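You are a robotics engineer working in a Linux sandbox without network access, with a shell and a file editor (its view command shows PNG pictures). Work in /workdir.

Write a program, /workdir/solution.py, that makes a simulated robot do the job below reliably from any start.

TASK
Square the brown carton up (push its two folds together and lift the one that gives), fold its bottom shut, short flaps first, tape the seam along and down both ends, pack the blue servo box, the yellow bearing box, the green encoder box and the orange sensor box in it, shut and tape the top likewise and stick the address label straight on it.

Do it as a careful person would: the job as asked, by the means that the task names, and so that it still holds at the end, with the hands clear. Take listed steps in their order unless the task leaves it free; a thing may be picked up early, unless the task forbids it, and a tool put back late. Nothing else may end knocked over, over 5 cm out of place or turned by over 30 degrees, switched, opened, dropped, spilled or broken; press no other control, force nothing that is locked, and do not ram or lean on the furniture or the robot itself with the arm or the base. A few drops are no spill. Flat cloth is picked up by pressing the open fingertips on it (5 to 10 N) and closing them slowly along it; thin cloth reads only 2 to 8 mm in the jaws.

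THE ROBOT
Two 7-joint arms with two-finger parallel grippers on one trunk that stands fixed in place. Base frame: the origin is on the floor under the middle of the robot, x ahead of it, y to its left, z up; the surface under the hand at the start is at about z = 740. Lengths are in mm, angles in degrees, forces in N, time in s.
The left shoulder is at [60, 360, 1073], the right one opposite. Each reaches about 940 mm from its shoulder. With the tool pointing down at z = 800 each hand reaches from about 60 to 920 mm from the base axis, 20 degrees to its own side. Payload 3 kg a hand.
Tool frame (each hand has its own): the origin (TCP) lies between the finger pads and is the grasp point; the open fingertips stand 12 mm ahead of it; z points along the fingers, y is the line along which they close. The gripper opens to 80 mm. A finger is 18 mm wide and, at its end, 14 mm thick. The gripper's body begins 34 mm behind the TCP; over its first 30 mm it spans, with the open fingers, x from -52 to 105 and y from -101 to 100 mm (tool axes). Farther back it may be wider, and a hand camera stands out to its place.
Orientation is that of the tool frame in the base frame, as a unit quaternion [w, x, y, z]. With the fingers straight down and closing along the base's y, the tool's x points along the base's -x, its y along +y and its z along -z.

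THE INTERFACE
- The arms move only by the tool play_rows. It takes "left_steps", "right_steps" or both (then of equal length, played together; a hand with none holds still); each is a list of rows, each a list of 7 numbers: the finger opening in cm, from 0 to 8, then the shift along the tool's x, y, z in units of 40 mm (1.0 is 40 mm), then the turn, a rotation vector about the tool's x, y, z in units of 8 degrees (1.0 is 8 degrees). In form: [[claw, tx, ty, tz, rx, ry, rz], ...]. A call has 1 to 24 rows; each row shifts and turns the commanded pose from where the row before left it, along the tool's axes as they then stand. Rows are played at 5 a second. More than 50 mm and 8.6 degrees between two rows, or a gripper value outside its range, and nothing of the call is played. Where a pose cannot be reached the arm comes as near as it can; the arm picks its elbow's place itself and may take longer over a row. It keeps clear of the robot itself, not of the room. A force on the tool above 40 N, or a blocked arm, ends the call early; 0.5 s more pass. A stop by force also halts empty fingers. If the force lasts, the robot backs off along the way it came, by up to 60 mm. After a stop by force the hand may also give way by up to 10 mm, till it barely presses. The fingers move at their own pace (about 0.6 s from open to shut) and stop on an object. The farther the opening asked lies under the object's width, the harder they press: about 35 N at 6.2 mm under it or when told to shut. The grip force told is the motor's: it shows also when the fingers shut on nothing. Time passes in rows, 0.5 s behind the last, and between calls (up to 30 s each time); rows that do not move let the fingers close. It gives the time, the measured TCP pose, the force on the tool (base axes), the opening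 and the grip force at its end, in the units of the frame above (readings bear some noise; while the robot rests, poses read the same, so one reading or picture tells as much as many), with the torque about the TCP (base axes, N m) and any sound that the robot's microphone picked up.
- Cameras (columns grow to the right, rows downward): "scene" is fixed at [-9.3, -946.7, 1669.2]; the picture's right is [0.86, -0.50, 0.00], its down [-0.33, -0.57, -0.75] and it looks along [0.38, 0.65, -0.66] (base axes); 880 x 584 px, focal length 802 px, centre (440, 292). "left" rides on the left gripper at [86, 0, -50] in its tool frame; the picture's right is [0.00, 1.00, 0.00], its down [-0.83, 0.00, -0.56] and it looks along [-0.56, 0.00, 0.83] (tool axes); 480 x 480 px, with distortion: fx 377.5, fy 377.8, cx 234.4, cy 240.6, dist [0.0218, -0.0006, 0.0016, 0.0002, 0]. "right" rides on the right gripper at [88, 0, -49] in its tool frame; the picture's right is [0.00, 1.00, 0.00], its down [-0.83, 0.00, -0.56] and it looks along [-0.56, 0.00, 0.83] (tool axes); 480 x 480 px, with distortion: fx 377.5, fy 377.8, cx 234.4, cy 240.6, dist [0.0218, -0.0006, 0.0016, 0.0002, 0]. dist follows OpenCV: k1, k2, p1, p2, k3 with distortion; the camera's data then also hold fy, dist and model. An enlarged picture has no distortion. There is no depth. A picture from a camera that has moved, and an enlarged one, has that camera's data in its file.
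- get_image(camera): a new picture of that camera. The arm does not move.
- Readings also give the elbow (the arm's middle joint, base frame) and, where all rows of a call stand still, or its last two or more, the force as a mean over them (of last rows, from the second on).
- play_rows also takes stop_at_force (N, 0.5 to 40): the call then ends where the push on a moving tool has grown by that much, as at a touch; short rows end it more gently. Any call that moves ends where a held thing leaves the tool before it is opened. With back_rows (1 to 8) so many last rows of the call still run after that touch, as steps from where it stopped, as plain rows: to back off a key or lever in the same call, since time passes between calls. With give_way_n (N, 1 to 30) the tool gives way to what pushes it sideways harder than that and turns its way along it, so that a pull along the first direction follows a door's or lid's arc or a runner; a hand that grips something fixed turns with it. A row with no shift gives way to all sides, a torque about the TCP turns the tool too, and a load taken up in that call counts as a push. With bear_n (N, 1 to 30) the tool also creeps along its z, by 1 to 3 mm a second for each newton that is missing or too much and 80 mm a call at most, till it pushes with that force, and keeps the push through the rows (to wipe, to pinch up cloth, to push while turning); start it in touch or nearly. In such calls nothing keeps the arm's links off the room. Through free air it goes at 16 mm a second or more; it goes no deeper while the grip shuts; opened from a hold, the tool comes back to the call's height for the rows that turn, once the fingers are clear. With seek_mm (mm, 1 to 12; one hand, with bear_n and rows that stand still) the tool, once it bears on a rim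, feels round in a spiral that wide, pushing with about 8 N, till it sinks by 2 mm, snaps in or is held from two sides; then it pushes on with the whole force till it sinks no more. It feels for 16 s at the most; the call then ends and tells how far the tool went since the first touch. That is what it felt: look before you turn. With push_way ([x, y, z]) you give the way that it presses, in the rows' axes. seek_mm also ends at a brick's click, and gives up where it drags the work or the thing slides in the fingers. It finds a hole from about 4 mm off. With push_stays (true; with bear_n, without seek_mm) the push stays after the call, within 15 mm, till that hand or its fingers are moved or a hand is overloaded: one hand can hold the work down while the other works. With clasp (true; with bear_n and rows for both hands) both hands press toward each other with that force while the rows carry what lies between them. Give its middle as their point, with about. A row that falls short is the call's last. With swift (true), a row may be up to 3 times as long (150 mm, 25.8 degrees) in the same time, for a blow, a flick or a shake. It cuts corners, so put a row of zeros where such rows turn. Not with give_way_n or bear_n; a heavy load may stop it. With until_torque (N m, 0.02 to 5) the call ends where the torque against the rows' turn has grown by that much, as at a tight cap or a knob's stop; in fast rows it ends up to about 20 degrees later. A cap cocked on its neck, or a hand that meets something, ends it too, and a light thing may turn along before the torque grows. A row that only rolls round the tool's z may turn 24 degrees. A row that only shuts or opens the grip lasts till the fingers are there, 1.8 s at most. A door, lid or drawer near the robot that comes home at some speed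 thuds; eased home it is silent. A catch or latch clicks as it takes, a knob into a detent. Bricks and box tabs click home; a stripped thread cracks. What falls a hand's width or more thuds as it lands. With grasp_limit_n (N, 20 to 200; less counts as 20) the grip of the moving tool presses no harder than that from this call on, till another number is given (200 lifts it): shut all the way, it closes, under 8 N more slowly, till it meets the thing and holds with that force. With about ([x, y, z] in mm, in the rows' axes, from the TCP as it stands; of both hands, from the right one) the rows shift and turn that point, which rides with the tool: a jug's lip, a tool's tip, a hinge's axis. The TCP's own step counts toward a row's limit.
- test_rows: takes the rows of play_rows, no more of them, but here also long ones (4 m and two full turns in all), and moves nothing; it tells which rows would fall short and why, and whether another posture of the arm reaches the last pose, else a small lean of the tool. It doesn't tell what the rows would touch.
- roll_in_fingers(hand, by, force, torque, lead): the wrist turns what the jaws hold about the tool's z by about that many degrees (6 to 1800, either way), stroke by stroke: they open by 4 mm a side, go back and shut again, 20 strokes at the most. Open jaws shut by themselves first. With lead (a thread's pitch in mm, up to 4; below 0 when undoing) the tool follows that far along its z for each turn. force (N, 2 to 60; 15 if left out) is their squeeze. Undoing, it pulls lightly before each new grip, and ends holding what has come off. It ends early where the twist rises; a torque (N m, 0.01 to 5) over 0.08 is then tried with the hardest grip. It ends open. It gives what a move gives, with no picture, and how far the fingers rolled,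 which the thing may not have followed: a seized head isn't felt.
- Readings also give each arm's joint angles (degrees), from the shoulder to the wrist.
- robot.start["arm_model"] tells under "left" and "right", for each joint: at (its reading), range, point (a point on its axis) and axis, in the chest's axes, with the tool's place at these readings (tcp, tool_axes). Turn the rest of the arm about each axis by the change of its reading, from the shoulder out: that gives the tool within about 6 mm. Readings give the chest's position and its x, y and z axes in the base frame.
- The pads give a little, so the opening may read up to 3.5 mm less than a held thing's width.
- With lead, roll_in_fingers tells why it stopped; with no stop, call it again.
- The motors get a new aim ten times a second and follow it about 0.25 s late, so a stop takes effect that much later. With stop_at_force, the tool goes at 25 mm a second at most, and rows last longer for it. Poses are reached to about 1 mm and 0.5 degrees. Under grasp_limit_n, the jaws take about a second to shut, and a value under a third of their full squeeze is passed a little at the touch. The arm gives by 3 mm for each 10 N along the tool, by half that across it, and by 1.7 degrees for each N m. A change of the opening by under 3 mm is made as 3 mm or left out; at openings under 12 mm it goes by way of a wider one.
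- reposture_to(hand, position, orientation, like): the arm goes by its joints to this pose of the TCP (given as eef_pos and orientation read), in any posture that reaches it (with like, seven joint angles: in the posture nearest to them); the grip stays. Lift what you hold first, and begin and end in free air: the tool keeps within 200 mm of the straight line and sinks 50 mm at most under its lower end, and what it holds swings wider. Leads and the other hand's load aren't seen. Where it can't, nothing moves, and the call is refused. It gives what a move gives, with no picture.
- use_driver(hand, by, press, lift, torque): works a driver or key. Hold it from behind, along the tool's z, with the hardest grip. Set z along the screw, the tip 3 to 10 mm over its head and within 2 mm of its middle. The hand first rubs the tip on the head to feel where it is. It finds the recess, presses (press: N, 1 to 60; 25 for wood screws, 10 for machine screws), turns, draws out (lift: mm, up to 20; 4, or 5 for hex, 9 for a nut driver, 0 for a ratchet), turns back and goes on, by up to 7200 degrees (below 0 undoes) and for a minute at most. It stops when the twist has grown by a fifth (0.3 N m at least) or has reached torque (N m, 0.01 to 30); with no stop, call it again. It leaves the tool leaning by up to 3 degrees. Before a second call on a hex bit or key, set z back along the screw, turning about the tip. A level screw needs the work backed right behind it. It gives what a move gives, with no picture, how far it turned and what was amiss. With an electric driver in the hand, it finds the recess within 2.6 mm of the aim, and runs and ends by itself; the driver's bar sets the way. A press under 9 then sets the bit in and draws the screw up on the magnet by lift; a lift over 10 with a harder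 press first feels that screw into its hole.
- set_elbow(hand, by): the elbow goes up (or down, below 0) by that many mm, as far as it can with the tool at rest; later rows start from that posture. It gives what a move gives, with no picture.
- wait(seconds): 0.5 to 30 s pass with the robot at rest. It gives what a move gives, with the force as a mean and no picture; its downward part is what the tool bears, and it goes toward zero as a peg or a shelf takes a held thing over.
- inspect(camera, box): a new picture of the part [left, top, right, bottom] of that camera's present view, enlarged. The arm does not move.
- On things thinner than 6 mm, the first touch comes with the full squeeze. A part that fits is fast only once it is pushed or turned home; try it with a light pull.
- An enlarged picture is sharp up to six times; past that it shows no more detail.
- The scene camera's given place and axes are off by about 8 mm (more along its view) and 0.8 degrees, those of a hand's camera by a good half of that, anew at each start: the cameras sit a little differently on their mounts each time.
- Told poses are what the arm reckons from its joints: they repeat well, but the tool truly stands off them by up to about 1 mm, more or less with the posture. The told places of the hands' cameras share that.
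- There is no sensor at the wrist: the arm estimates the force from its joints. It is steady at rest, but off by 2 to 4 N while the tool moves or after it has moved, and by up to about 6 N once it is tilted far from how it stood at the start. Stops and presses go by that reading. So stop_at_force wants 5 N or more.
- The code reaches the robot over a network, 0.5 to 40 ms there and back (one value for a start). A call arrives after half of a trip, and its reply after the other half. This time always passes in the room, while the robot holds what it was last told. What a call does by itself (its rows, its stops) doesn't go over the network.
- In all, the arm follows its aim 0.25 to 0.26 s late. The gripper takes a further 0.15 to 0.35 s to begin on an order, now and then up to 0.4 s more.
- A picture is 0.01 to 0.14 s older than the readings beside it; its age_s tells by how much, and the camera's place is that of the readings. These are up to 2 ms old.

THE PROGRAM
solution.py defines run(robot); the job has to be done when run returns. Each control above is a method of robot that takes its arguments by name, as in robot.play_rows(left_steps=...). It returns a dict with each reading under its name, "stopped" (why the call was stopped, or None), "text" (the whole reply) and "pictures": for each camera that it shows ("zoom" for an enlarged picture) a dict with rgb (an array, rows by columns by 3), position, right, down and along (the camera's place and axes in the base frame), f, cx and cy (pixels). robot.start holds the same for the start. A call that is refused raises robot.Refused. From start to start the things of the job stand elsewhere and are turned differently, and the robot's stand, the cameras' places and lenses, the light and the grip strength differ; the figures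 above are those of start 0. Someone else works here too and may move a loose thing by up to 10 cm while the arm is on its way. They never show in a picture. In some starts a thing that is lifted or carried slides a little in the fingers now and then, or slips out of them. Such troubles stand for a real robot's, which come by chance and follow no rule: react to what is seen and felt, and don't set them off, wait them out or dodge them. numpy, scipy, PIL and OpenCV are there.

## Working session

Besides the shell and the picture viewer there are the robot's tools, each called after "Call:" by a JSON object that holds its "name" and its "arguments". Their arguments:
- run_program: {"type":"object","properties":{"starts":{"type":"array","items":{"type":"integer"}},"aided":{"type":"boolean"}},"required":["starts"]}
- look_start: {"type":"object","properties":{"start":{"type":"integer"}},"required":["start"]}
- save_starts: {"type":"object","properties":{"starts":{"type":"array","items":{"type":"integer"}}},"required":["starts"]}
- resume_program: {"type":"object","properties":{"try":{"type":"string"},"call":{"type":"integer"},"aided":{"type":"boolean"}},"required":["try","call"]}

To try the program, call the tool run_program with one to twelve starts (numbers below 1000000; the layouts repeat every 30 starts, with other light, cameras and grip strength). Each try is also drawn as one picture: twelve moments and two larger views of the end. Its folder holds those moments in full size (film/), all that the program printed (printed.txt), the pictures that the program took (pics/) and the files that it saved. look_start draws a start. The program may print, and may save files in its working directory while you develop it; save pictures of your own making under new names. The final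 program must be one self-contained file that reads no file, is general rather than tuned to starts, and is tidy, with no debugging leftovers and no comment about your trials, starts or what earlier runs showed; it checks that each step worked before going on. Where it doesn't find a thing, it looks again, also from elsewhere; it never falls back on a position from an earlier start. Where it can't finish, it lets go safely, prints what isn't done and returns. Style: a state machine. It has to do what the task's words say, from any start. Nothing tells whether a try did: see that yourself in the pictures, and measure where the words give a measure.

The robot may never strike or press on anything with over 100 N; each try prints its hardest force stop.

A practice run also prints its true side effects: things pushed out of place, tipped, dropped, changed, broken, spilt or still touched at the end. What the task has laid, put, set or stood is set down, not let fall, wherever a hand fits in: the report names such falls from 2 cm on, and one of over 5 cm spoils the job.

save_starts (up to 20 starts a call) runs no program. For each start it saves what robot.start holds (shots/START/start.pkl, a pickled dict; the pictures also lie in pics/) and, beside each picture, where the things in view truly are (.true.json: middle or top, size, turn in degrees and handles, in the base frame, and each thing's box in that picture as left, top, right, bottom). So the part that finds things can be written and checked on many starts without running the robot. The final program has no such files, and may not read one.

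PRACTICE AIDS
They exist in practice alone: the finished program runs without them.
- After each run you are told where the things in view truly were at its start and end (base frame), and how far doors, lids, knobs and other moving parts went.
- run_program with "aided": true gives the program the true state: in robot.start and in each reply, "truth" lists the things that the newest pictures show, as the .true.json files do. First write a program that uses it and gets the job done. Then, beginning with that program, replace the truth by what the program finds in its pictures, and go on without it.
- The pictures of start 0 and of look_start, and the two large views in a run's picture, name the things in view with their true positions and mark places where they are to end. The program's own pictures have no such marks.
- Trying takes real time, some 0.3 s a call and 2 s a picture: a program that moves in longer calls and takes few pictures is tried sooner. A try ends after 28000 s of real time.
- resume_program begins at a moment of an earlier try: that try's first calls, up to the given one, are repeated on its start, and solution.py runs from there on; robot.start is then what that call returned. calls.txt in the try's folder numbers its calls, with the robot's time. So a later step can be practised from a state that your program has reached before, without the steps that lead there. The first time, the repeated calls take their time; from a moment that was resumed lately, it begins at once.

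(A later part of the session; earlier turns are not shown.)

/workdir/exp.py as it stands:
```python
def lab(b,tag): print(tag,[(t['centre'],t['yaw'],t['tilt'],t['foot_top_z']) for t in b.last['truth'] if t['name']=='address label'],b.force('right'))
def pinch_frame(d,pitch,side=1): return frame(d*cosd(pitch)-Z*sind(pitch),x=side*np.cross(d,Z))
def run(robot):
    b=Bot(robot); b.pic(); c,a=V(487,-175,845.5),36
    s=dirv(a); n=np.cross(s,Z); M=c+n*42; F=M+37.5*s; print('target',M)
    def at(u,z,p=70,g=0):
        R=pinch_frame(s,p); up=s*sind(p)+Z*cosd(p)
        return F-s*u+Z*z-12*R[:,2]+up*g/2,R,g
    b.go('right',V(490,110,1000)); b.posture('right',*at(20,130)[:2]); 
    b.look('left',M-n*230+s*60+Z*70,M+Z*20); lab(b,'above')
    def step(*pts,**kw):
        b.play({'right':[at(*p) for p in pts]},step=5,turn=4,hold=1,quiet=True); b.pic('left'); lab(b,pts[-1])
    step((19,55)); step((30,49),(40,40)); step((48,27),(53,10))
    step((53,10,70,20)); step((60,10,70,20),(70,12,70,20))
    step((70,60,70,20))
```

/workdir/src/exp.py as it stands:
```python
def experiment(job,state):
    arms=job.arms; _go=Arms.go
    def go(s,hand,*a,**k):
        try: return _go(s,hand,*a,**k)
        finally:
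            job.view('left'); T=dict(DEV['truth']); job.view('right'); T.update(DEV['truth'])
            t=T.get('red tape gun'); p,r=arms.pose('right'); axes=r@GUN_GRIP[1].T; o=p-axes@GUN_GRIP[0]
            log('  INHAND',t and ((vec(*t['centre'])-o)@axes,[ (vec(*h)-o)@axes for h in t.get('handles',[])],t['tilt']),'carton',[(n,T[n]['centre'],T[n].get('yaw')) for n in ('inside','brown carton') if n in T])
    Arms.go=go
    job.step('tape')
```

View /workdir/m.png

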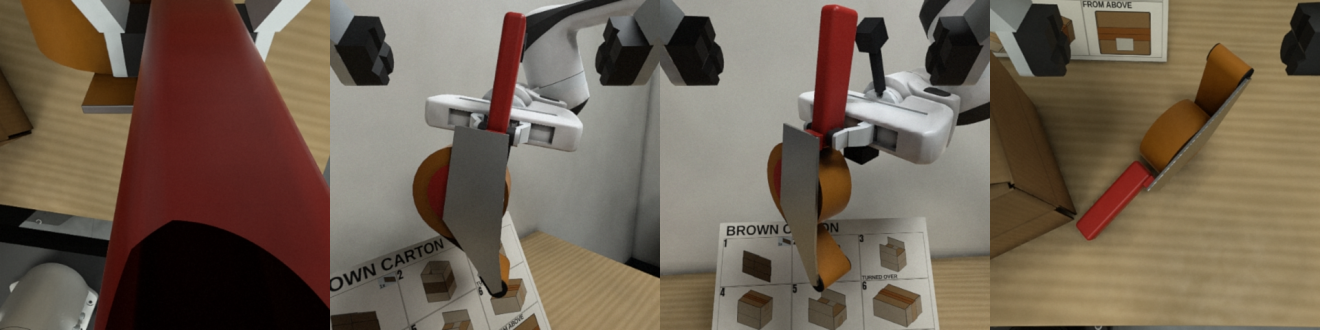

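```bash
cd /workdir; ls; wc -l src/*.py; cat mk.sh
```

```text
__pycache__
base0.py
cal
cam.py
cs.py
cs2.py
dev.py
dry.py
dry_extra.py
dryrun.py
ec.py
es.py
exp.py
f.png
k1.py
k2.py
k3.py
k4.py
k5.py
k6.py
k7.py
k8.py
k9.py
kin.py
last.sh
lc.sh
lg.sh
lim.py
lm.sh
ls.sh
m.png
m0.png
m1.png
m2.png
m3.png
mk.sh
mont.py
off.py
old
pics
rs.py
runs
shots
solution.py
src
st.py
start0
t1.py
t2.py
t3.py
t4.py
t5.py
t6.py
t7.py
t8.py
tab.py
tab.txt
tab2.py
tab3.py
  235 src/core.py
   52 src/devhead.py
   98 src/devtail.py
   10 src/exp.py
  625 src/job.py
  446 src/sight.py
 1466 total
#!/bin/bash
# mk.sh exp : core+sight+job+dev overlay+experiment ; mk.sh dev : full job with logging ; mk.sh final
cd /workdir/src; touch sight.py job.py devtail.py
case "$1" in
 final) cat core.py sight.py job.py > ../solution.py;;
 dev) cat core.py sight.py job.py devhead.py devtail.py > ../solution.py;;
 *) cat core.py sight.py job.py devhead.py devtail.py exp.py > ../solution.py;;
esac
python3 -m py_compile ../solution.py
```

```bash
cd /workdir; cat src/core.py
```

```text
"""Squares up a carton, tapes its bottom, packs four boxes, tapes its top and labels it.

Lengths are in mm and angles in degrees, in the robot's base frame. A pose is a pair of a
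position and a rotation matrix; a waypoint is a pose, with an opening of the jaws or without.
"""
import itertools
import math
from collections import Counter
from dataclasses import dataclass, replace

import cv2
import numpy as np
from scipy.ndimage import maximum_filter
from scipy.optimize import least_squares
from scipy.spatial.transform import Rotation

HANDS = ("left", "right")
SIGN = {"left": 1, "right": -1}
X, Y, Z = np.eye(3)
TABLE = 740.0


class Trouble(Exception):
    """A step did not go as it should."""


# ---------------------------------------------------------------- geometry

def vec(*parts):
    return np.array(parts, float)


def unit(v):
    return np.asarray(v, float) / np.linalg.norm(v)


def sind(angle):
    return math.sin(math.radians(angle))


def cosd(angle):
    return math.cos(math.radians(angle))


def way(heading):
    """The level unit vector of a heading."""
    return vec(cosd(heading), sind(heading), 0)


def heading_of(v):
    return math.degrees(math.atan2(v[1], v[0]))


def wrap(angle, period=360):
    return (angle + period / 2) % period - period / 2


def at_height(p, z):
    return vec(p[0], p[1], z)


def rot(axis, angle):
    return Rotation.from_rotvec(unit(axis) * math.radians(angle)).as_matrix()


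def turn_between(a, b):
    """The rotation vector from orientation a to b, in the axes of a."""
    return np.degrees(Rotation.from_matrix(a.T @ b).as_rotvec())


def frame(z, x):
    """The orientation with this z axis whose x axis lies nearest to x."""
    z = unit(z)
    x = unit(x - z * (x @ z))
    return np.column_stack([x, np.cross(z, x), z])


def down(yaw):
    """Fingers straight down, the camera looking out toward this heading."""
    return frame(-Z, -way(yaw))


def tilted(side, tilt):
    """Fingers down, the camera on this side, the fingers swung toward that side by tilt."""
    return frame(side * sind(tilt) - Z * cosd(tilt), side)


def placed(point, orientation, tool_point):
    """The pose that brings a point of the tool onto a point of the room."""
    return point - orientation @ tool_point, orientation


TIP = vec(0, 0, 12)
TIP_CAMERA_EDGE = vec(9, 0, 12)
TIP_FAR_EDGE = vec(-9, 0, 12)
CAMERA_SEAT = vec(87, 0, -50)
CAMERA_AXES = np.column_stack([[0, 1, 0], unit([-0.83, 0, -0.56]), unit([-0.56, 0, 0.83])])


def hand_outline(opening):
    """Points on the fingers and on the underside of the hand, in the tool's axes."""
    half = min(opening, 80) / 2
    fingers = [(x, s * (half + out), z) for x in (-9, 9) for s in (-1, 1) for out, z in ((0, 12), (14, 12), (20, -15))]
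    body = [(x, y, -34) for x in (-20, 20) for y in range(-100, 101, 20)]
    block = [(-52, y, z) for y in (-25, 0, 25) for z in (-46, -70, -95)]
    return np.array(fingers + body + block, float)


def looking(eye, target, yaw=None):
    """The pose whose camera is at eye and sees the target clear of the fingers."""
    along = unit(target - eye)
    ahead = along * vec(1, 1, 0) if yaw is None else way(yaw)
    lower = unit(ahead - along * (ahead @ along))
    camera = np.column_stack([np.cross(lower, along), lower, along]) @ rot(X, -9)
    return placed(eye, camera @ CAMERA_AXES.T, CAMERA_SEAT)


# ---------------------------------------------------------------- arms

class Arms:
    """Moves the hands by poses, and raises Trouble where a move doesn't come off."""

    def __init__(self, robot):
        self.robot = robot
        self.reply = robot.start
        self.model, self.chest = robot.start["arm_model"], vec(*robot.start["chest position"])
        self.aim = {hand: self.pose(hand) for hand in HANDS}
        self.jaws = {hand: min(80, self.opening(hand)) for hand in HANDS}

    def pose(self, hand):
        w, x, y, z = self.reply[hand + "_orientation"]
        return vec(*self.reply[hand + "_eef_pos"]), Rotation.from_quat([x, y, z, w]).as_matrix()

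    def force(self, hand):
        return vec(*self.reply[hand + "_wrist_force"])

    def opening(self, hand):
        return float(self.reply[hand + "_opening"])

    def rows(self, paths, step, turn):
        """Cuts the hands' waypoints into rows that keep pace with each other."""
        rows = {hand: [] for hand in paths}
        for waypoints in zip(*paths.values()):
            legs = {}
            for hand, (p, r, *jaws) in zip(paths, waypoints):
                p0, r0 = self.aim[hand]
                legs[hand] = (p - p0, turn_between(r0, r), r0)
                self.aim[hand] = (p, r)
                self.jaws[hand] = min(80, jaws[0]) if jaws else self.jaws[hand]
            count = math.ceil(max(max(np.linalg.norm(shift) / step, np.linalg.norm(swing) / turn, 0.1)
                                  for shift, swing, _ in legs.values()) - 1e-6)
            for hand, (shift, swing, r) in legs.items():
                each = Rotation.from_rotvec(np.radians(swing) / count).as_matrix()
                for _ in range(count):
                    rows[hand].append([self.jaws[hand] / 10, *(r.T @ shift / count / 40), *(swing / count / 8)])
                    r = r @ each
        return rows

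    def play(self, paths, step=45, turn=8, rest=0, **options):
        """Moves the hands through their waypoints. Tells whether stop_at_force met something."""
        rows = self.rows(paths, step, turn)
        for hand in paths:
            rows[hand] += [[self.jaws[hand] / 10, 0, 0, 0, 0, 0, 0]] * rest
        for first in range(0, len(rows[hand]), 24):
            steps = {h + "_steps": np.array(rows[h][first:first + 24], float).tolist() for h in paths}
            self.reply = self.robot.play_rows(**steps, **options)
            short = [f"{key}: {text}" for key, text in self.reply.items() if "out of reach" in key]
            stopped = self.reply["stopped"]
            if stopped or short:
                for h in paths:
                    self.aim[h] = self.pose(h)
                if short:
                    raise Trouble(short[0])
                if "stop_at_force" in options and "force" in stopped:
                    return True
                raise Trouble(stopped)
        return False

    def go(self, hand, *waypoints, **options):
        return self.play({hand: waypoints}, **options)

    def both(self, waypoint_of, stations, **options):
        """Moves both hands through waypoint_of(hand, *station) for each station."""
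        return self.play({h: [waypoint_of(h, *s) for s in stations] for h in HANDS}, **options)

    def shift(self, hand, by, **options):
        p, r = self.aim[hand]
        return self.go(hand, (p + by, r), **options)

    def trim(self):
        """Counts on from where the hands really stand. For free air, before a move that has to be exact."""
        for hand in HANDS:
            self.aim[hand] = (self.pose(hand)[0], self.aim[hand][1])

    def grip(self, hand, opening, limit=200):
        self.jaws[hand] = min(80, opening)
        row = [self.jaws[hand] / 10, 0, 0, 0, 0, 0, 0]
        self.reply = self.robot.play_rows(**{hand + "_steps": [row]}, grasp_limit_n=limit)
        return self.opening(hand)

    def wait(self, seconds):
        self.reply = self.robot.wait(seconds=seconds)

    def posture(self, hand, pose, like=None):
        """The joint angles for a pose that lie nearest to like; without it, those with the elbow up."""
        arm = self.model[hand]
        low, high = np.array(arm["range"], float).T
        if like is None:
            bearing = heading_of(pose[0] - 200 * pose[1][:, 2] - self.chest - arm["point"][1])
            twist = SIGN[hand] * (heading_of(-pose[1][:, 0]) - bearing)
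            like = [-SIGN[hand] * bearing, 0, 0, 135, 0, 60, wrap(twist + 45) - 45]

        def misses(angles):
            p, r = vec(*arm["tcp"]), np.array(arm["tool_axes"]).T
            for point, axis, turn in list(zip(arm["point"], arm["axis"], angles - arm["at"]))[::-1]:
                p, r = point + rot(axis, turn) @ (p - point), rot(axis, turn) @ r
            return np.r_[self.chest + p - pose[0], 5 * turn_between(r, pose[1]), 0.1 * (angles - like)]

        return least_squares(misses, np.clip(like, low + 6, high - 6), bounds=(low + 5, high - 5), x_scale=20).x

    def settle(self, hand, pose, like=None):
        """Goes by the joints to a pose in free air."""
        x, y, z, w = Rotation.from_matrix(pose[1]).as_quat().tolist()
        try:
            self.reply = self.robot.reposture_to(hand=hand, position=pose[0].tolist(), orientation=[w, x, y, z],
                                                 like=self.posture(hand, pose, like).tolist())
        except self.robot.Refused as refusal:
            raise Trouble(str(refusal)) from None
        self.aim[hand] = self.pose(hand) if self.reply["stopped"] else pose[:2]
        if self.reply["stopped"]:
            raise Trouble(self.reply["stopped"])

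    def picture(self, hand):
        return self.robot.get_image(camera=hand)["pictures"][hand]
```

```bash
cd /workdir; sed -n 1,420p src/job.py
```

```text
# ---------------------------------------------------------------- the job

FLAT_STATION = (440, -210, -90)    # places for the carton where both arms have room: x, y and heading
BOTTOM_STATION = (440, -213, 90)
TAPE_STATION = (458, -178, 32)
PACK_STATION = (440, -205, 0)
PARK = {"left": (vec(400, 450, 1120), down(0)), "right": (vec(430, -520, 1120), down(0))}
GUN_GRIP = (vec(52.5, 0, 0), tilted(-X, -10))    # the hand's pose in the gun's axes
BOX_TILT, BOX_DEPTH = 35, 4                      # so held, a box goes to the carton's floor with the hand clear of the walls
LABEL_SIDE = -53                                 # from the seam to the label's middle


class Job:
    """A state machine. Each state is a method that names the next one; "survey" checks on the carton between the steps."""

    TRIES = 5

    def __init__(self, robot):
        self.arms = Arms(robot)
        self.lenses = {hand: () for hand in HANDS}
        self.carton = self.last_seen = Carton("lying", *FLAT_STATION, shear=2)
        self.taped = []
        self.packed = {}
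        self.blocked = []
        self.holding = None
        self.label = self.gun_home = self.box = None

    def run(self, state="calibrate"):
        visits = Counter()
        while state != "done":
            visits[state, len(self.taped), len(self.packed)] += state != "survey"
            if visits[state, len(self.taped), len(self.packed)] > self.TRIES:
                print(f"Gave up at '{state}'. Not done: {self.undone()}.")
                break
            state = self.step(state)
        for _ in range(self.TRIES):
            state = self.step("recover")
            if state in ("return_gun", "return_box"):
                self.step(state)
            elif self.step("withdraw") == "done":
                break

    def step(self, state):
        try:
            return getattr(self, state)()
        except Trouble as trouble:
            print(f"{state}: {trouble}")
            if "left the tool" in str(trouble):
                self.holding = None
            return "recover"

    def undone(self):
        steps = ["shutting and taping the bottom"] * ("bottom up" not in self.taped)
        steps += [f"packing the {name} box" for name in BOX_SIZES if name not in self.packed]
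        steps += ["shutting and taping the top"] * ("upright" not in self.taped)
        return ", ".join(steps + ["the label"])

    def recover(self):
        """Lifts the hands clear. A thing that is still in the fingers is dealt with first."""
        self.arms.wait(1.5)
        if self.holding != "label" and self.arms.opening("right") < 10:
            self.holding = None
        for hand in HANDS:
            p, r = self.arms.aim[hand]
            if not (hand == "right" and self.holding):
                self.arms.grip(hand, self.arms.opening(hand) + 12)
                p = p - r[:, 2] * 15
            if p[2] < 1030:
                self.arms.go(hand, (p, r), (at_height(p, 1030), r), step=15)
        return {"gun": "return_gun", "box": "return_box", "label": "stick_label", None: "survey"}[self.holding]

    def withdraw(self):
        for hand in HANDS:
            self.arms.settle(hand, PARK[hand])
        return "done"

    # ------------------------------------------------------------ looking

    def view(self, hand):
        return View(self.arms.picture(hand), *self.lenses[hand])

    def aim_camera(self, hand, eye, target, yaw=None):
        pose = looking(eye, target, yaw)
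        self.arms.settle(hand, pose)
        self.arms.go(hand, (*pose, 80), rest=1 if self.arms.jaws[hand] > 60 else 5)

    def look(self, hand, eye, target, yaw=None):
        self.aim_camera(hand, eye, target, yaw)
        return self.view(hand)

    def look_closely(self, thing):
        """Where a thing under the right hand is now. Someone may have moved it while the arm was on its way."""
        seen = best_solid([Outlines(self.view("right"))], [thing], 6)
        if seen is None or np.linalg.norm(seen.centre - thing.centre) > 8 or abs(wrap(seen.heading - thing.heading)) > 3:
            raise Trouble("it is no longer where it was seen")
        return seen

    def calibrate(self):
        """Finds how the hands' cameras sit and what colour cast they have, and where the label's feeder stands."""
        self.arms.both(lambda hand: (at_height(self.arms.aim[hand][0] - X * 30, 1100), down(0)), [()])
        self.arms.both(PARK.get, [()])
        spot, views = vec(440, 120, 770), []
        for hand in HANDS:
            s = SIGN[hand]
            for eye, yaw in ((vec(400, 120, 1120), 0), (vec(470, 120 + s * 110, 1080), -80 * s),
                             (vec(290, 120 + s * 40, 1030), -10 * s), (vec(470, 120 - s * 60, 1150), 70 * s)):
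                self.arms.go(hand, looking(eye, spot, yaw), rest=1)
                views.append((hand, self.view(hand)))
            self.arms.go(hand, PARK[hand])
        mounts, agreeing = mount_errors(views)
        self.lenses = {hand: (mounts[hand], colour_gains([v for h, v in views if h == hand])) for hand in HANDS}
        self.label = find_label([view for _, view in views[::2]], at_height(spot, FEEDER_TOP), 300)
        return "survey" if agreeing > 100 and self.label else "calibrate"

    def see_carton(self):
        """Looks at the carton from both sides; if need be again from elsewhere, and for it in any stance."""
        guesses = [self.carton] + [self.last_seen] * (self.last_seen != self.carton)
        for ahead, aside, up in ((-70, 290, 0), (60, 260, 90), (-130, 230, 120)):
            middle = self.carton.centre
            eye = at_height(middle, max(1160, middle[2] + 350) + up)
            for hand in sorted(HANDS, key=lambda hand: SIGN[hand] * (self.arms.aim[hand][0] - middle)[1]):
                self.aim_camera(hand, eye + vec(ahead, aside, 0) * SIGN[hand], middle)
            seen = find_carton([self.view(hand) for hand in HANDS], guesses)
            if seen:
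                self.carton = self.last_seen = seen
                return seen
            guesses = [replace(self.carton, stance="lying", heading=-90, shear=shear) for shear in (2, 30, 60, 90)]
            guesses += [replace(self.carton, stance=stance, heading=heading, shear=90)
                        for stance in ("bottom up", "on end", "upright") for heading in (0, 60, 120)]
        raise Trouble("the carton is not to be seen")

    def survey(self):
        """Looks at the carton, and names the step that it needs next."""
        carton = self.see_carton()
        short, long = min(carton.flaps[:2]), carton.flaps[2:]
        if carton.stance == "lying":
            if carton.shear > 83:
                return "stand_bottom_up"
            return "square" if carton.shear > 8 or carton.near(FLAT_STATION, 12, 5) else "slide_flat"
        if carton.stance == "on end" or carton.stance in self.taped:
            return "check_label" if carton.stance == "upright" else "stand_upright"
        if carton.stance == "upright" and len(self.packed) < len(BOX_SIZES):
            return "count_boxes" if max(long) < -42 else "spread_long_flaps"
        if min(long) > 36:
            return "check_tape" if min(long) > 80 else "take_gun"
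        if carton.stance == "bottom up" and short < 82:
            return "fold_both_short_flaps"
        if abs(carton.flaps[3 if carton.stance == "bottom up" else 0]) < 10 and not carton.near(TAPE_STATION, 12, 4):
            return "steer"
        return "fold_short_flap" if short < 82 else "fold_long_flaps"

    # ------------------------------------------------------------ squaring up

    def slide_flat(self):
        """Drags the flat carton under the open fingertips to where both hands have room."""
        carton, (x, y, heading) = self.carton, FLAT_STATION
        press, start = TABLE + 22, down(carton.heading + 90)
        self.arms.settle("right", (at_height(carton.centre, press + 200), start))
        self.arms.go("right", (at_height(carton.centre, press + 40), start, 80))
        self.arms.go("right", (at_height(carton.centre, press + 10), start), step=15)
        self.arms.go("right", (at_height(carton.centre, press), start), step=2.5)
        self.arms.go("right", (vec(x, y, press), down(heading + 90)), step=10, turn=3)
        self.arms.shift("right", Z * 100)
        self.carton = replace(carton, x=x, y=y, heading=heading)
        return "survey"

    def square(self):
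        """Squeezes the folds till the right one lifts, and bends the walls past square so that they stay."""
        arms, carton, u = self.arms, self.carton, way(self.carton.heading)

        def travel(shear):
            """The left fingers' lean and travel, and the left fold's: the hand's body nudges the rising wall."""
            lean, slide = np.interp(shear, [50, 75], [0, 14]), np.interp(shear, [20, 70], [0, 95])
            nudge = max(43 * cosd(lean) - z * sind(lean) - (z * cosd(lean) + 43 * sind(lean)) * cosd(shear) / sind(shear)
                        for z in (69, 107))
            return lean, slide, slide + max(nudge, 0)

        first = max(carton.shear, 2)
        origin = at_height(carton.centre, TABLE) - u * (110 + 80 * cosd(first) + travel(first)[2])

        def pushing(hand, shear, gap=None, lift=0):
            lean, slide, fold = travel(shear)
            squeeze = np.interp(shear, [8, 20, 40], [19, 10, 5]) if gap is None else -gap
            if hand == "left":
                point = origin + u * (slide + 0.6 * squeeze) + Z * (2.5 + 20 * sind(lean) + lift)
                return (*placed(point, tilted(-u, -lean), TIP_FAR_EDGE), 60)
            point = origin + u * (220 + fold + 160 * cosd(shear) - 0.4 * squeeze) + Z * (6.4 + 160 * sind(shear) + lift)
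            return (*placed(point, tilted(u, np.interp(shear, [30, 90], [8, 48])), vec(-9, 0, 2)), 60)

        arms.settle("right", pushing("right", first, 25, 250), [-30, 0, 30, 150, 60, 40, -120])
        arms.both(pushing, [(first, 25, 70)])
        arms.both(pushing, [(first, 25, 12)], step=20)
        arms.trim()
        arms.both(pushing, [(first, 5)], step=6)
        arms.both(pushing, [(first,)], step=10, rest=1)
        for shears in ((4, 6, 8, 12, 20), (30, 40, 50, 60, 70, 80, 90, 97)):
            if shears[-1] > first:
                arms.both(pushing, [(s,) for s in shears if s > first], step=10, turn=4, rest=1)
            if np.linalg.norm(arms.force("right")) > 22:
                arms.both(pushing, [(s,) for s in shears[::-1]] + [(first, 25)], step=10)
                raise Trouble("the fold did not give")
        p, r = arms.aim["left"]
        arms.go("left", (p - u * 30 + Z * 10, r), (p - u * 90 + Z * 170, r), (vec(450, 130, 1050), r))
        p, r = arms.aim["right"]

        def arc(shear):
            return p + 160 * (u * (cosd(shear) - cosd(101)) + Z * (sind(shear) - sind(101))), r

        arms.go("right", *map(arc, (110, 120, 128, 134, 137)), step=12, rest=2)
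        arms.wait(8)
        arms.go("right", *map(arc, (128, 120, 110, 100, 93)), step=12, rest=1)
        arms.shift("right", u * 15 + Z * 60)
        x, y, _ = origin + u * (110 + travel(97)[2])
        self.carton = replace(carton, x=x, y=y, shear=90)
        return "survey"

    # ------------------------------------------------------------ moving the carton

    def clasp_and_turn(self, goal, axes, contact, turn, hands, height):
        """Takes the carton between the fingertips of both hands, lifts it, turns it and sets it down.

        axes: the heading from the right hand to the left one, at the start and at the end.
        contact: how far ahead of the carton's middle and above it the fingertips press.
        turn: about the line between the hands; above 0, the top goes away from the robot.
        hands: half their distance, their tilts, their roll at the start and their opening.
        height: that of the carton's middle, by how much of the turn is done.
        """
        arms, start = self.arms, self.carton
        half, tilts, roll, opening = hands

        def clasping(hand, done, z, gap=0):
            axis = way(axes[0] + (axes[1] - axes[0]) * done)
            inward, swing, tilt = -SIGN[hand] * axis, rot(axis, turn * done), tilts[HANDS.index(hand)]
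            middle = at_height(start.centre + (goal.centre - start.centre) * done, z)
            middle += swing @ (np.cross(axis, Z) * contact[0] + Z * contact[1])
            r = swing @ rot(axis, roll) @ frame(inward * cosd(tilt) - Z * sind(tilt), Z)
            return (*placed(middle - inward * (half + gap), r, TIP_CAMERA_EDGE), opening)

        z0, z1 = start.centre[2], goal.centre[2]
        for hand in HANDS:
            like = [15, 5, 20, 135, 115, 70, roll + 20] if hand == "left" else [-20, 10, -10, 130, 60, 110, roll + 20]
            arms.settle(hand, clasping(hand, 0, z0 + 190, 50), like)
        arms.both(clasping, [(0, z0 + 60, 25), (0, z0, 14)])
        arms.both(clasping, [(0, z0)], step=6, rest=2)
        self.carton = goal
        try:
            arms.both(clasping, [(done, height(done)) for done in np.linspace(0, 1, 13)], step=10, turn=3)
        except Trouble:
            arms.both(lambda hand: (arms.aim[hand][0] - Z * 45, arms.aim[hand][1]), [()], step=3, stop_at_force=5)
            raise
        arms.both(clasping, [(1, z1)], step=5, rest=2)
        arms.both(clasping, [(1, z1, 11)], step=5, rest=1)
        arms.both(clasping, [(1, z1 + 40, 13), (1, z1 + 150, 60)])

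    def stand_bottom_up(self):
        self.clasp_and_turn(Carton("bottom up", *BOTTOM_STATION), (self.carton.heading + 180, 90), (-22, 48), 90,
                            (109.5, (0, 0), -15, 26), lambda done: np.interp(done, [0, 0.08, 0.92, 1], [853, 910, 910, 900]))
        return "survey"

    def stand_upright(self):
        """Turns the carton over in two quarter turns, by way of its end."""
        x, y, heading = PACK_STATION
        axes = (self.carton.heading + 90, heading + 90)
        if self.carton.stance == "bottom up":
            self.clasp_and_turn(Carton("on end", x - 10, y, heading), axes, (28, 15), -90, (78.5, (11, 0), 65, 50),
                                lambda done: TABLE + 12 + 131 * cosd(90 * done) + 114 * sind(90 * done))
        else:
            self.clasp_and_turn(Carton("upright", x, y, heading), axes, (35, 25), -90, (78.5, (10, 10), 70, 30),
                                lambda done: TABLE + 12 + 114 * cosd(90 * done) + 53 * sind(90 * done))
        return "survey"

    def steer(self):
        """Slides the carton to the taping place by a flap that still stands straight."""
        carton, (x, y, heading) = self.carton, TAPE_STATION
        side, radius, rim = (-90, SIDE, LONG_HINGE + 81) if carton.stance == "bottom up" else (0, END, SHORT_HINGE + 80)

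        def pinching(done, lift=0):
            now = carton.heading + (heading - carton.heading) * done + side
            middle = carton.centre + vec(x - carton.x, y - carton.y, 0) * done
            return middle + way(now) * radius + Z * (rim - 14 + lift), down(now + 90)

        self.arms.go("right", (*pinching(0, 60), 50))
        self.arms.go("right", pinching(0), step=20)
        self.arms.grip("right", 0)
        self.arms.go("right", *map(pinching, np.linspace(0, 1, 8)), step=9, turn=3, rest=2)
        self.arms.grip("right", 50)
        self.arms.shift("right", Z * 70)
        self.carton = replace(carton, x=x, y=y, heading=heading)
        return "survey"

    # ------------------------------------------------------------ flaps

    def fold_both_short_flaps(self):
        """Bends the short flaps well past shut, so that they spring back no further than that.

        The empty carton would slide from one hand, so both push, each with its inner finger.
        """
        carton = self.carton

        def pushing(hand, inward, up):
            return carton.point(SIGN[hand] * (164 - inward), 0, SHORT_HINGE + 12 + up), down(carton.heading - 90), 80

        self.arms.both(pushing, [(-30, 120), (-15, 50)])
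        self.arms.both(pushing, [(10, 48), (28, 30), (34, 4), (30, -25)], step=10, rest=1)
        self.arms.wait(6)
        self.arms.both(pushing, [(25, 10), (10, 30), (-10, 50)], step=10)
        self.arms.both(pushing, [(-20, 110)])
        self.carton = carton.with_flap(0, 88).with_flap(1, 88)
        return "survey"

    def fold_short_flap(self):
        """The same for one short flap of the packed carton."""
        carton, r = self.carton, tilted(way(self.carton.heading + 90), 10)
        which = 0 if carton.flaps[0] < 82 else 1

        def pushing(inward, up):
            return (*placed(carton.point((1, -1)[which] * (END - inward), 0, SHORT_HINGE + up), r, TIP_FAR_EDGE), 0)

        self.arms.settle("right", PARK["right"])
        self.arms.go("left", pushing(-35, 140), pushing(-25, 72))
        path = [(-14, 72), (5, 70), (28, 58), (46, 32), (54, 4), (52, -15), (40, -36)]
        self.arms.go("left", *[pushing(*point) for point in path], step=10, rest=1)
        self.arms.wait(5)
        self.arms.go("left", *[pushing(*point) for point in ((49, -24), (56, -8), (58, 10))], step=12)
        self.arms.go("left", pushing(58, 140))
        self.carton = carton.with_flap(which, 88)
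        return "survey"

    def fold_long_flaps(self):
        """Presses both long flaps shut for a while; they spring back about half way."""
        carton, lean = self.carton, 22

        def pushing(hand, radius, angle, gap=2, back=0):
            out = way(carton.heading + 90) * SIGN[hand]

            def ray(a):
                return Z * cosd(a) - out * sind(a)

            reach = ray(angle) * radius if angle >= -lean else ray(angle) * 81 - ray(-lean) * (81 - radius)
            point = carton.point(0, SIDE * SIGN[hand], LONG_HINGE) + reach + gap * ray(angle - 90) + back * ray(-lean)
            return (*placed(point, tilted(out, -lean), TIP_FAR_EDGE if angle < 68 else TIP_CAMERA_EDGE), 70)

        first = min(carton.flaps[2:]) - 16
        self.arms.both(pushing, [(62, first, 2, 100)])
        self.arms.both(pushing, [(62, first)], step=20)
        angles = [a for a in (-55, -40, -22, 0, 15, 30, 45, 60, 75, 90) if a > first + 6]
        path = [(np.interp(a, [0, 60, 75, 90], [62, 48, 34, 30]), a) for a in angles]
        self.arms.both(pushing, path + [(30, 90, -4)], step=10, rest=1)
        self.arms.wait(4)
        self.arms.both(pushing, [(35, 70), (50, 45), (60, 20, 10), (60, 0, 20, 80)], step=15)
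        self.carton = replace(carton, flaps=(88, 88, 50, 50))
        return "survey"

    def spread_long_flaps(self):
        """Bends the long flaps outward, which makes room for a hand in the carton."""
        carton = self.carton

        def pushing(hand, radius, angle, gap=1.5):
            out = way(carton.heading + 90) * SIGN[hand]
            point = carton.point(0, SIGN[hand] * (SIDE + radius * sind(angle) - gap * cosd(angle)),
                                 LONG_HINGE + radius * cosd(angle) + gap * sind(angle))
            return (*placed(point, tilted(out, -15), TIP_CAMERA_EDGE if angle < 50 else TIP_FAR_EDGE), 70)

        self.arms.both(pushing, [(140, 0, 16), (60, 0, 16)])
        self.arms.both(pushing, [(60, angle) for angle in (0, 15, 30, 45, 60, 75, 92)], step=10, rest=1)
        self.arms.wait(3)
        self.arms.both(pushing, [(60, 65), (60, 40), (70, 20, 10), (130, 0, 0)], step=15)
        self.carton = replace(carton, flaps=(0, 0, -52, -52))
        return "survey"

    # ------------------------------------------------------------ taping

    @staticmethod
    def at_gun(gun, pitch=0, lift=0):
        """The hand's pose on a gun that is tipped up on its nose by pitch."""
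        nose, axes = gun.centre + gun.axes @ GUN_NOSE + Z * lift, gun.axes @ rot(Y, pitch)
        return nose + axes @ (GUN_GRIP[0] - GUN_NOSE), axes @ GUN_GRIP[1]

    def take_gun(self):
        """Tips the gun up on its nose before lifting it: held flat, it would droop in the jaws."""
        spots = (vec(400, -545, 770), vec(400, -420, 770), vec(540, -600, 770))
        gun = next(filter(None, (find_gun(self.look("right", spot + vec(-70, 0, 370), spot, 0)) for spot in spots)), None)
        if gun is None:
            raise Trouble("the tape gun is not to be seen")
        self.arms.settle("right", self.at_gun(gun, 0, 220), [-45, 0, 35, 150, 60, 40, -70])
        self.arms.go("right", self.at_gun(gun, 0, 50), rest=1)
        self.look_closely(gun)
        self.arms.go("right", (*self.at_gun(gun, 0, 40), 42))
        if self.arms.go("right", self.at_gun(gun), step=5, stop_at_force=10):
            raise Trouble("something is in the way of the fingers")
        if abs(self.arms.grip("right", 0) - gun.size[1]) > 3:
            raise Trouble("the fingers missed the handle")
        self.holding, self.gun_home = "gun", self.gun_home or gun
        self.arms.go("right", *[self.at_gun(gun, pitch) for pitch in range(5, 61, 5)], step=20)
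        self.arms.go("right", self.at_gun(gun, 60, 200), step=20)
        return "tape"

    def return_gun(self):
        gun = self.gun_home
        self.arms.go("right", self.at_gun(gun, 60, 220), self.at_gun(gun, 60, 20), step=30)
        self.arms.go("right", self.at_gun(gun, 60, 1), step=8)
        self.arms.go("right", *[self.at_gun(gun, pitch, 1) for pitch in (*range(55, 0, -5), 2, 0)], step=20, rest=1)
        self.arms.grip("right", 42)
        self.holding = None
        self.arms.go("right", self.at_gun(gun, 10, 10), self.at_gun(gun, 30, 180))
        return "survey"

    def tape(self):
        """Rolls the tape up the far end, along the seam and down the near end, while the left hand holds the flaps."""
        arms, carton, lid = self.arms, self.carton, self.carton.point(0, 0, LID)
        toward, left = -way(carton.heading), way(carton.heading + 90)

        def rolling(along, up, lean, aside=0):
            shaft = -Z * cosd(lean) - toward * sind(lean)
            axes = frame(-left, shaft)
            return lid + toward * along + Z * up - left * aside + axes @ (GUN_GRIP[0] - ROLLER), axes @ GUN_GRIP[1]

        def roll(*path, step=6):
            arms.go("right", *[rolling(*point) for point in path], step=step, turn=4, rest=1)
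```

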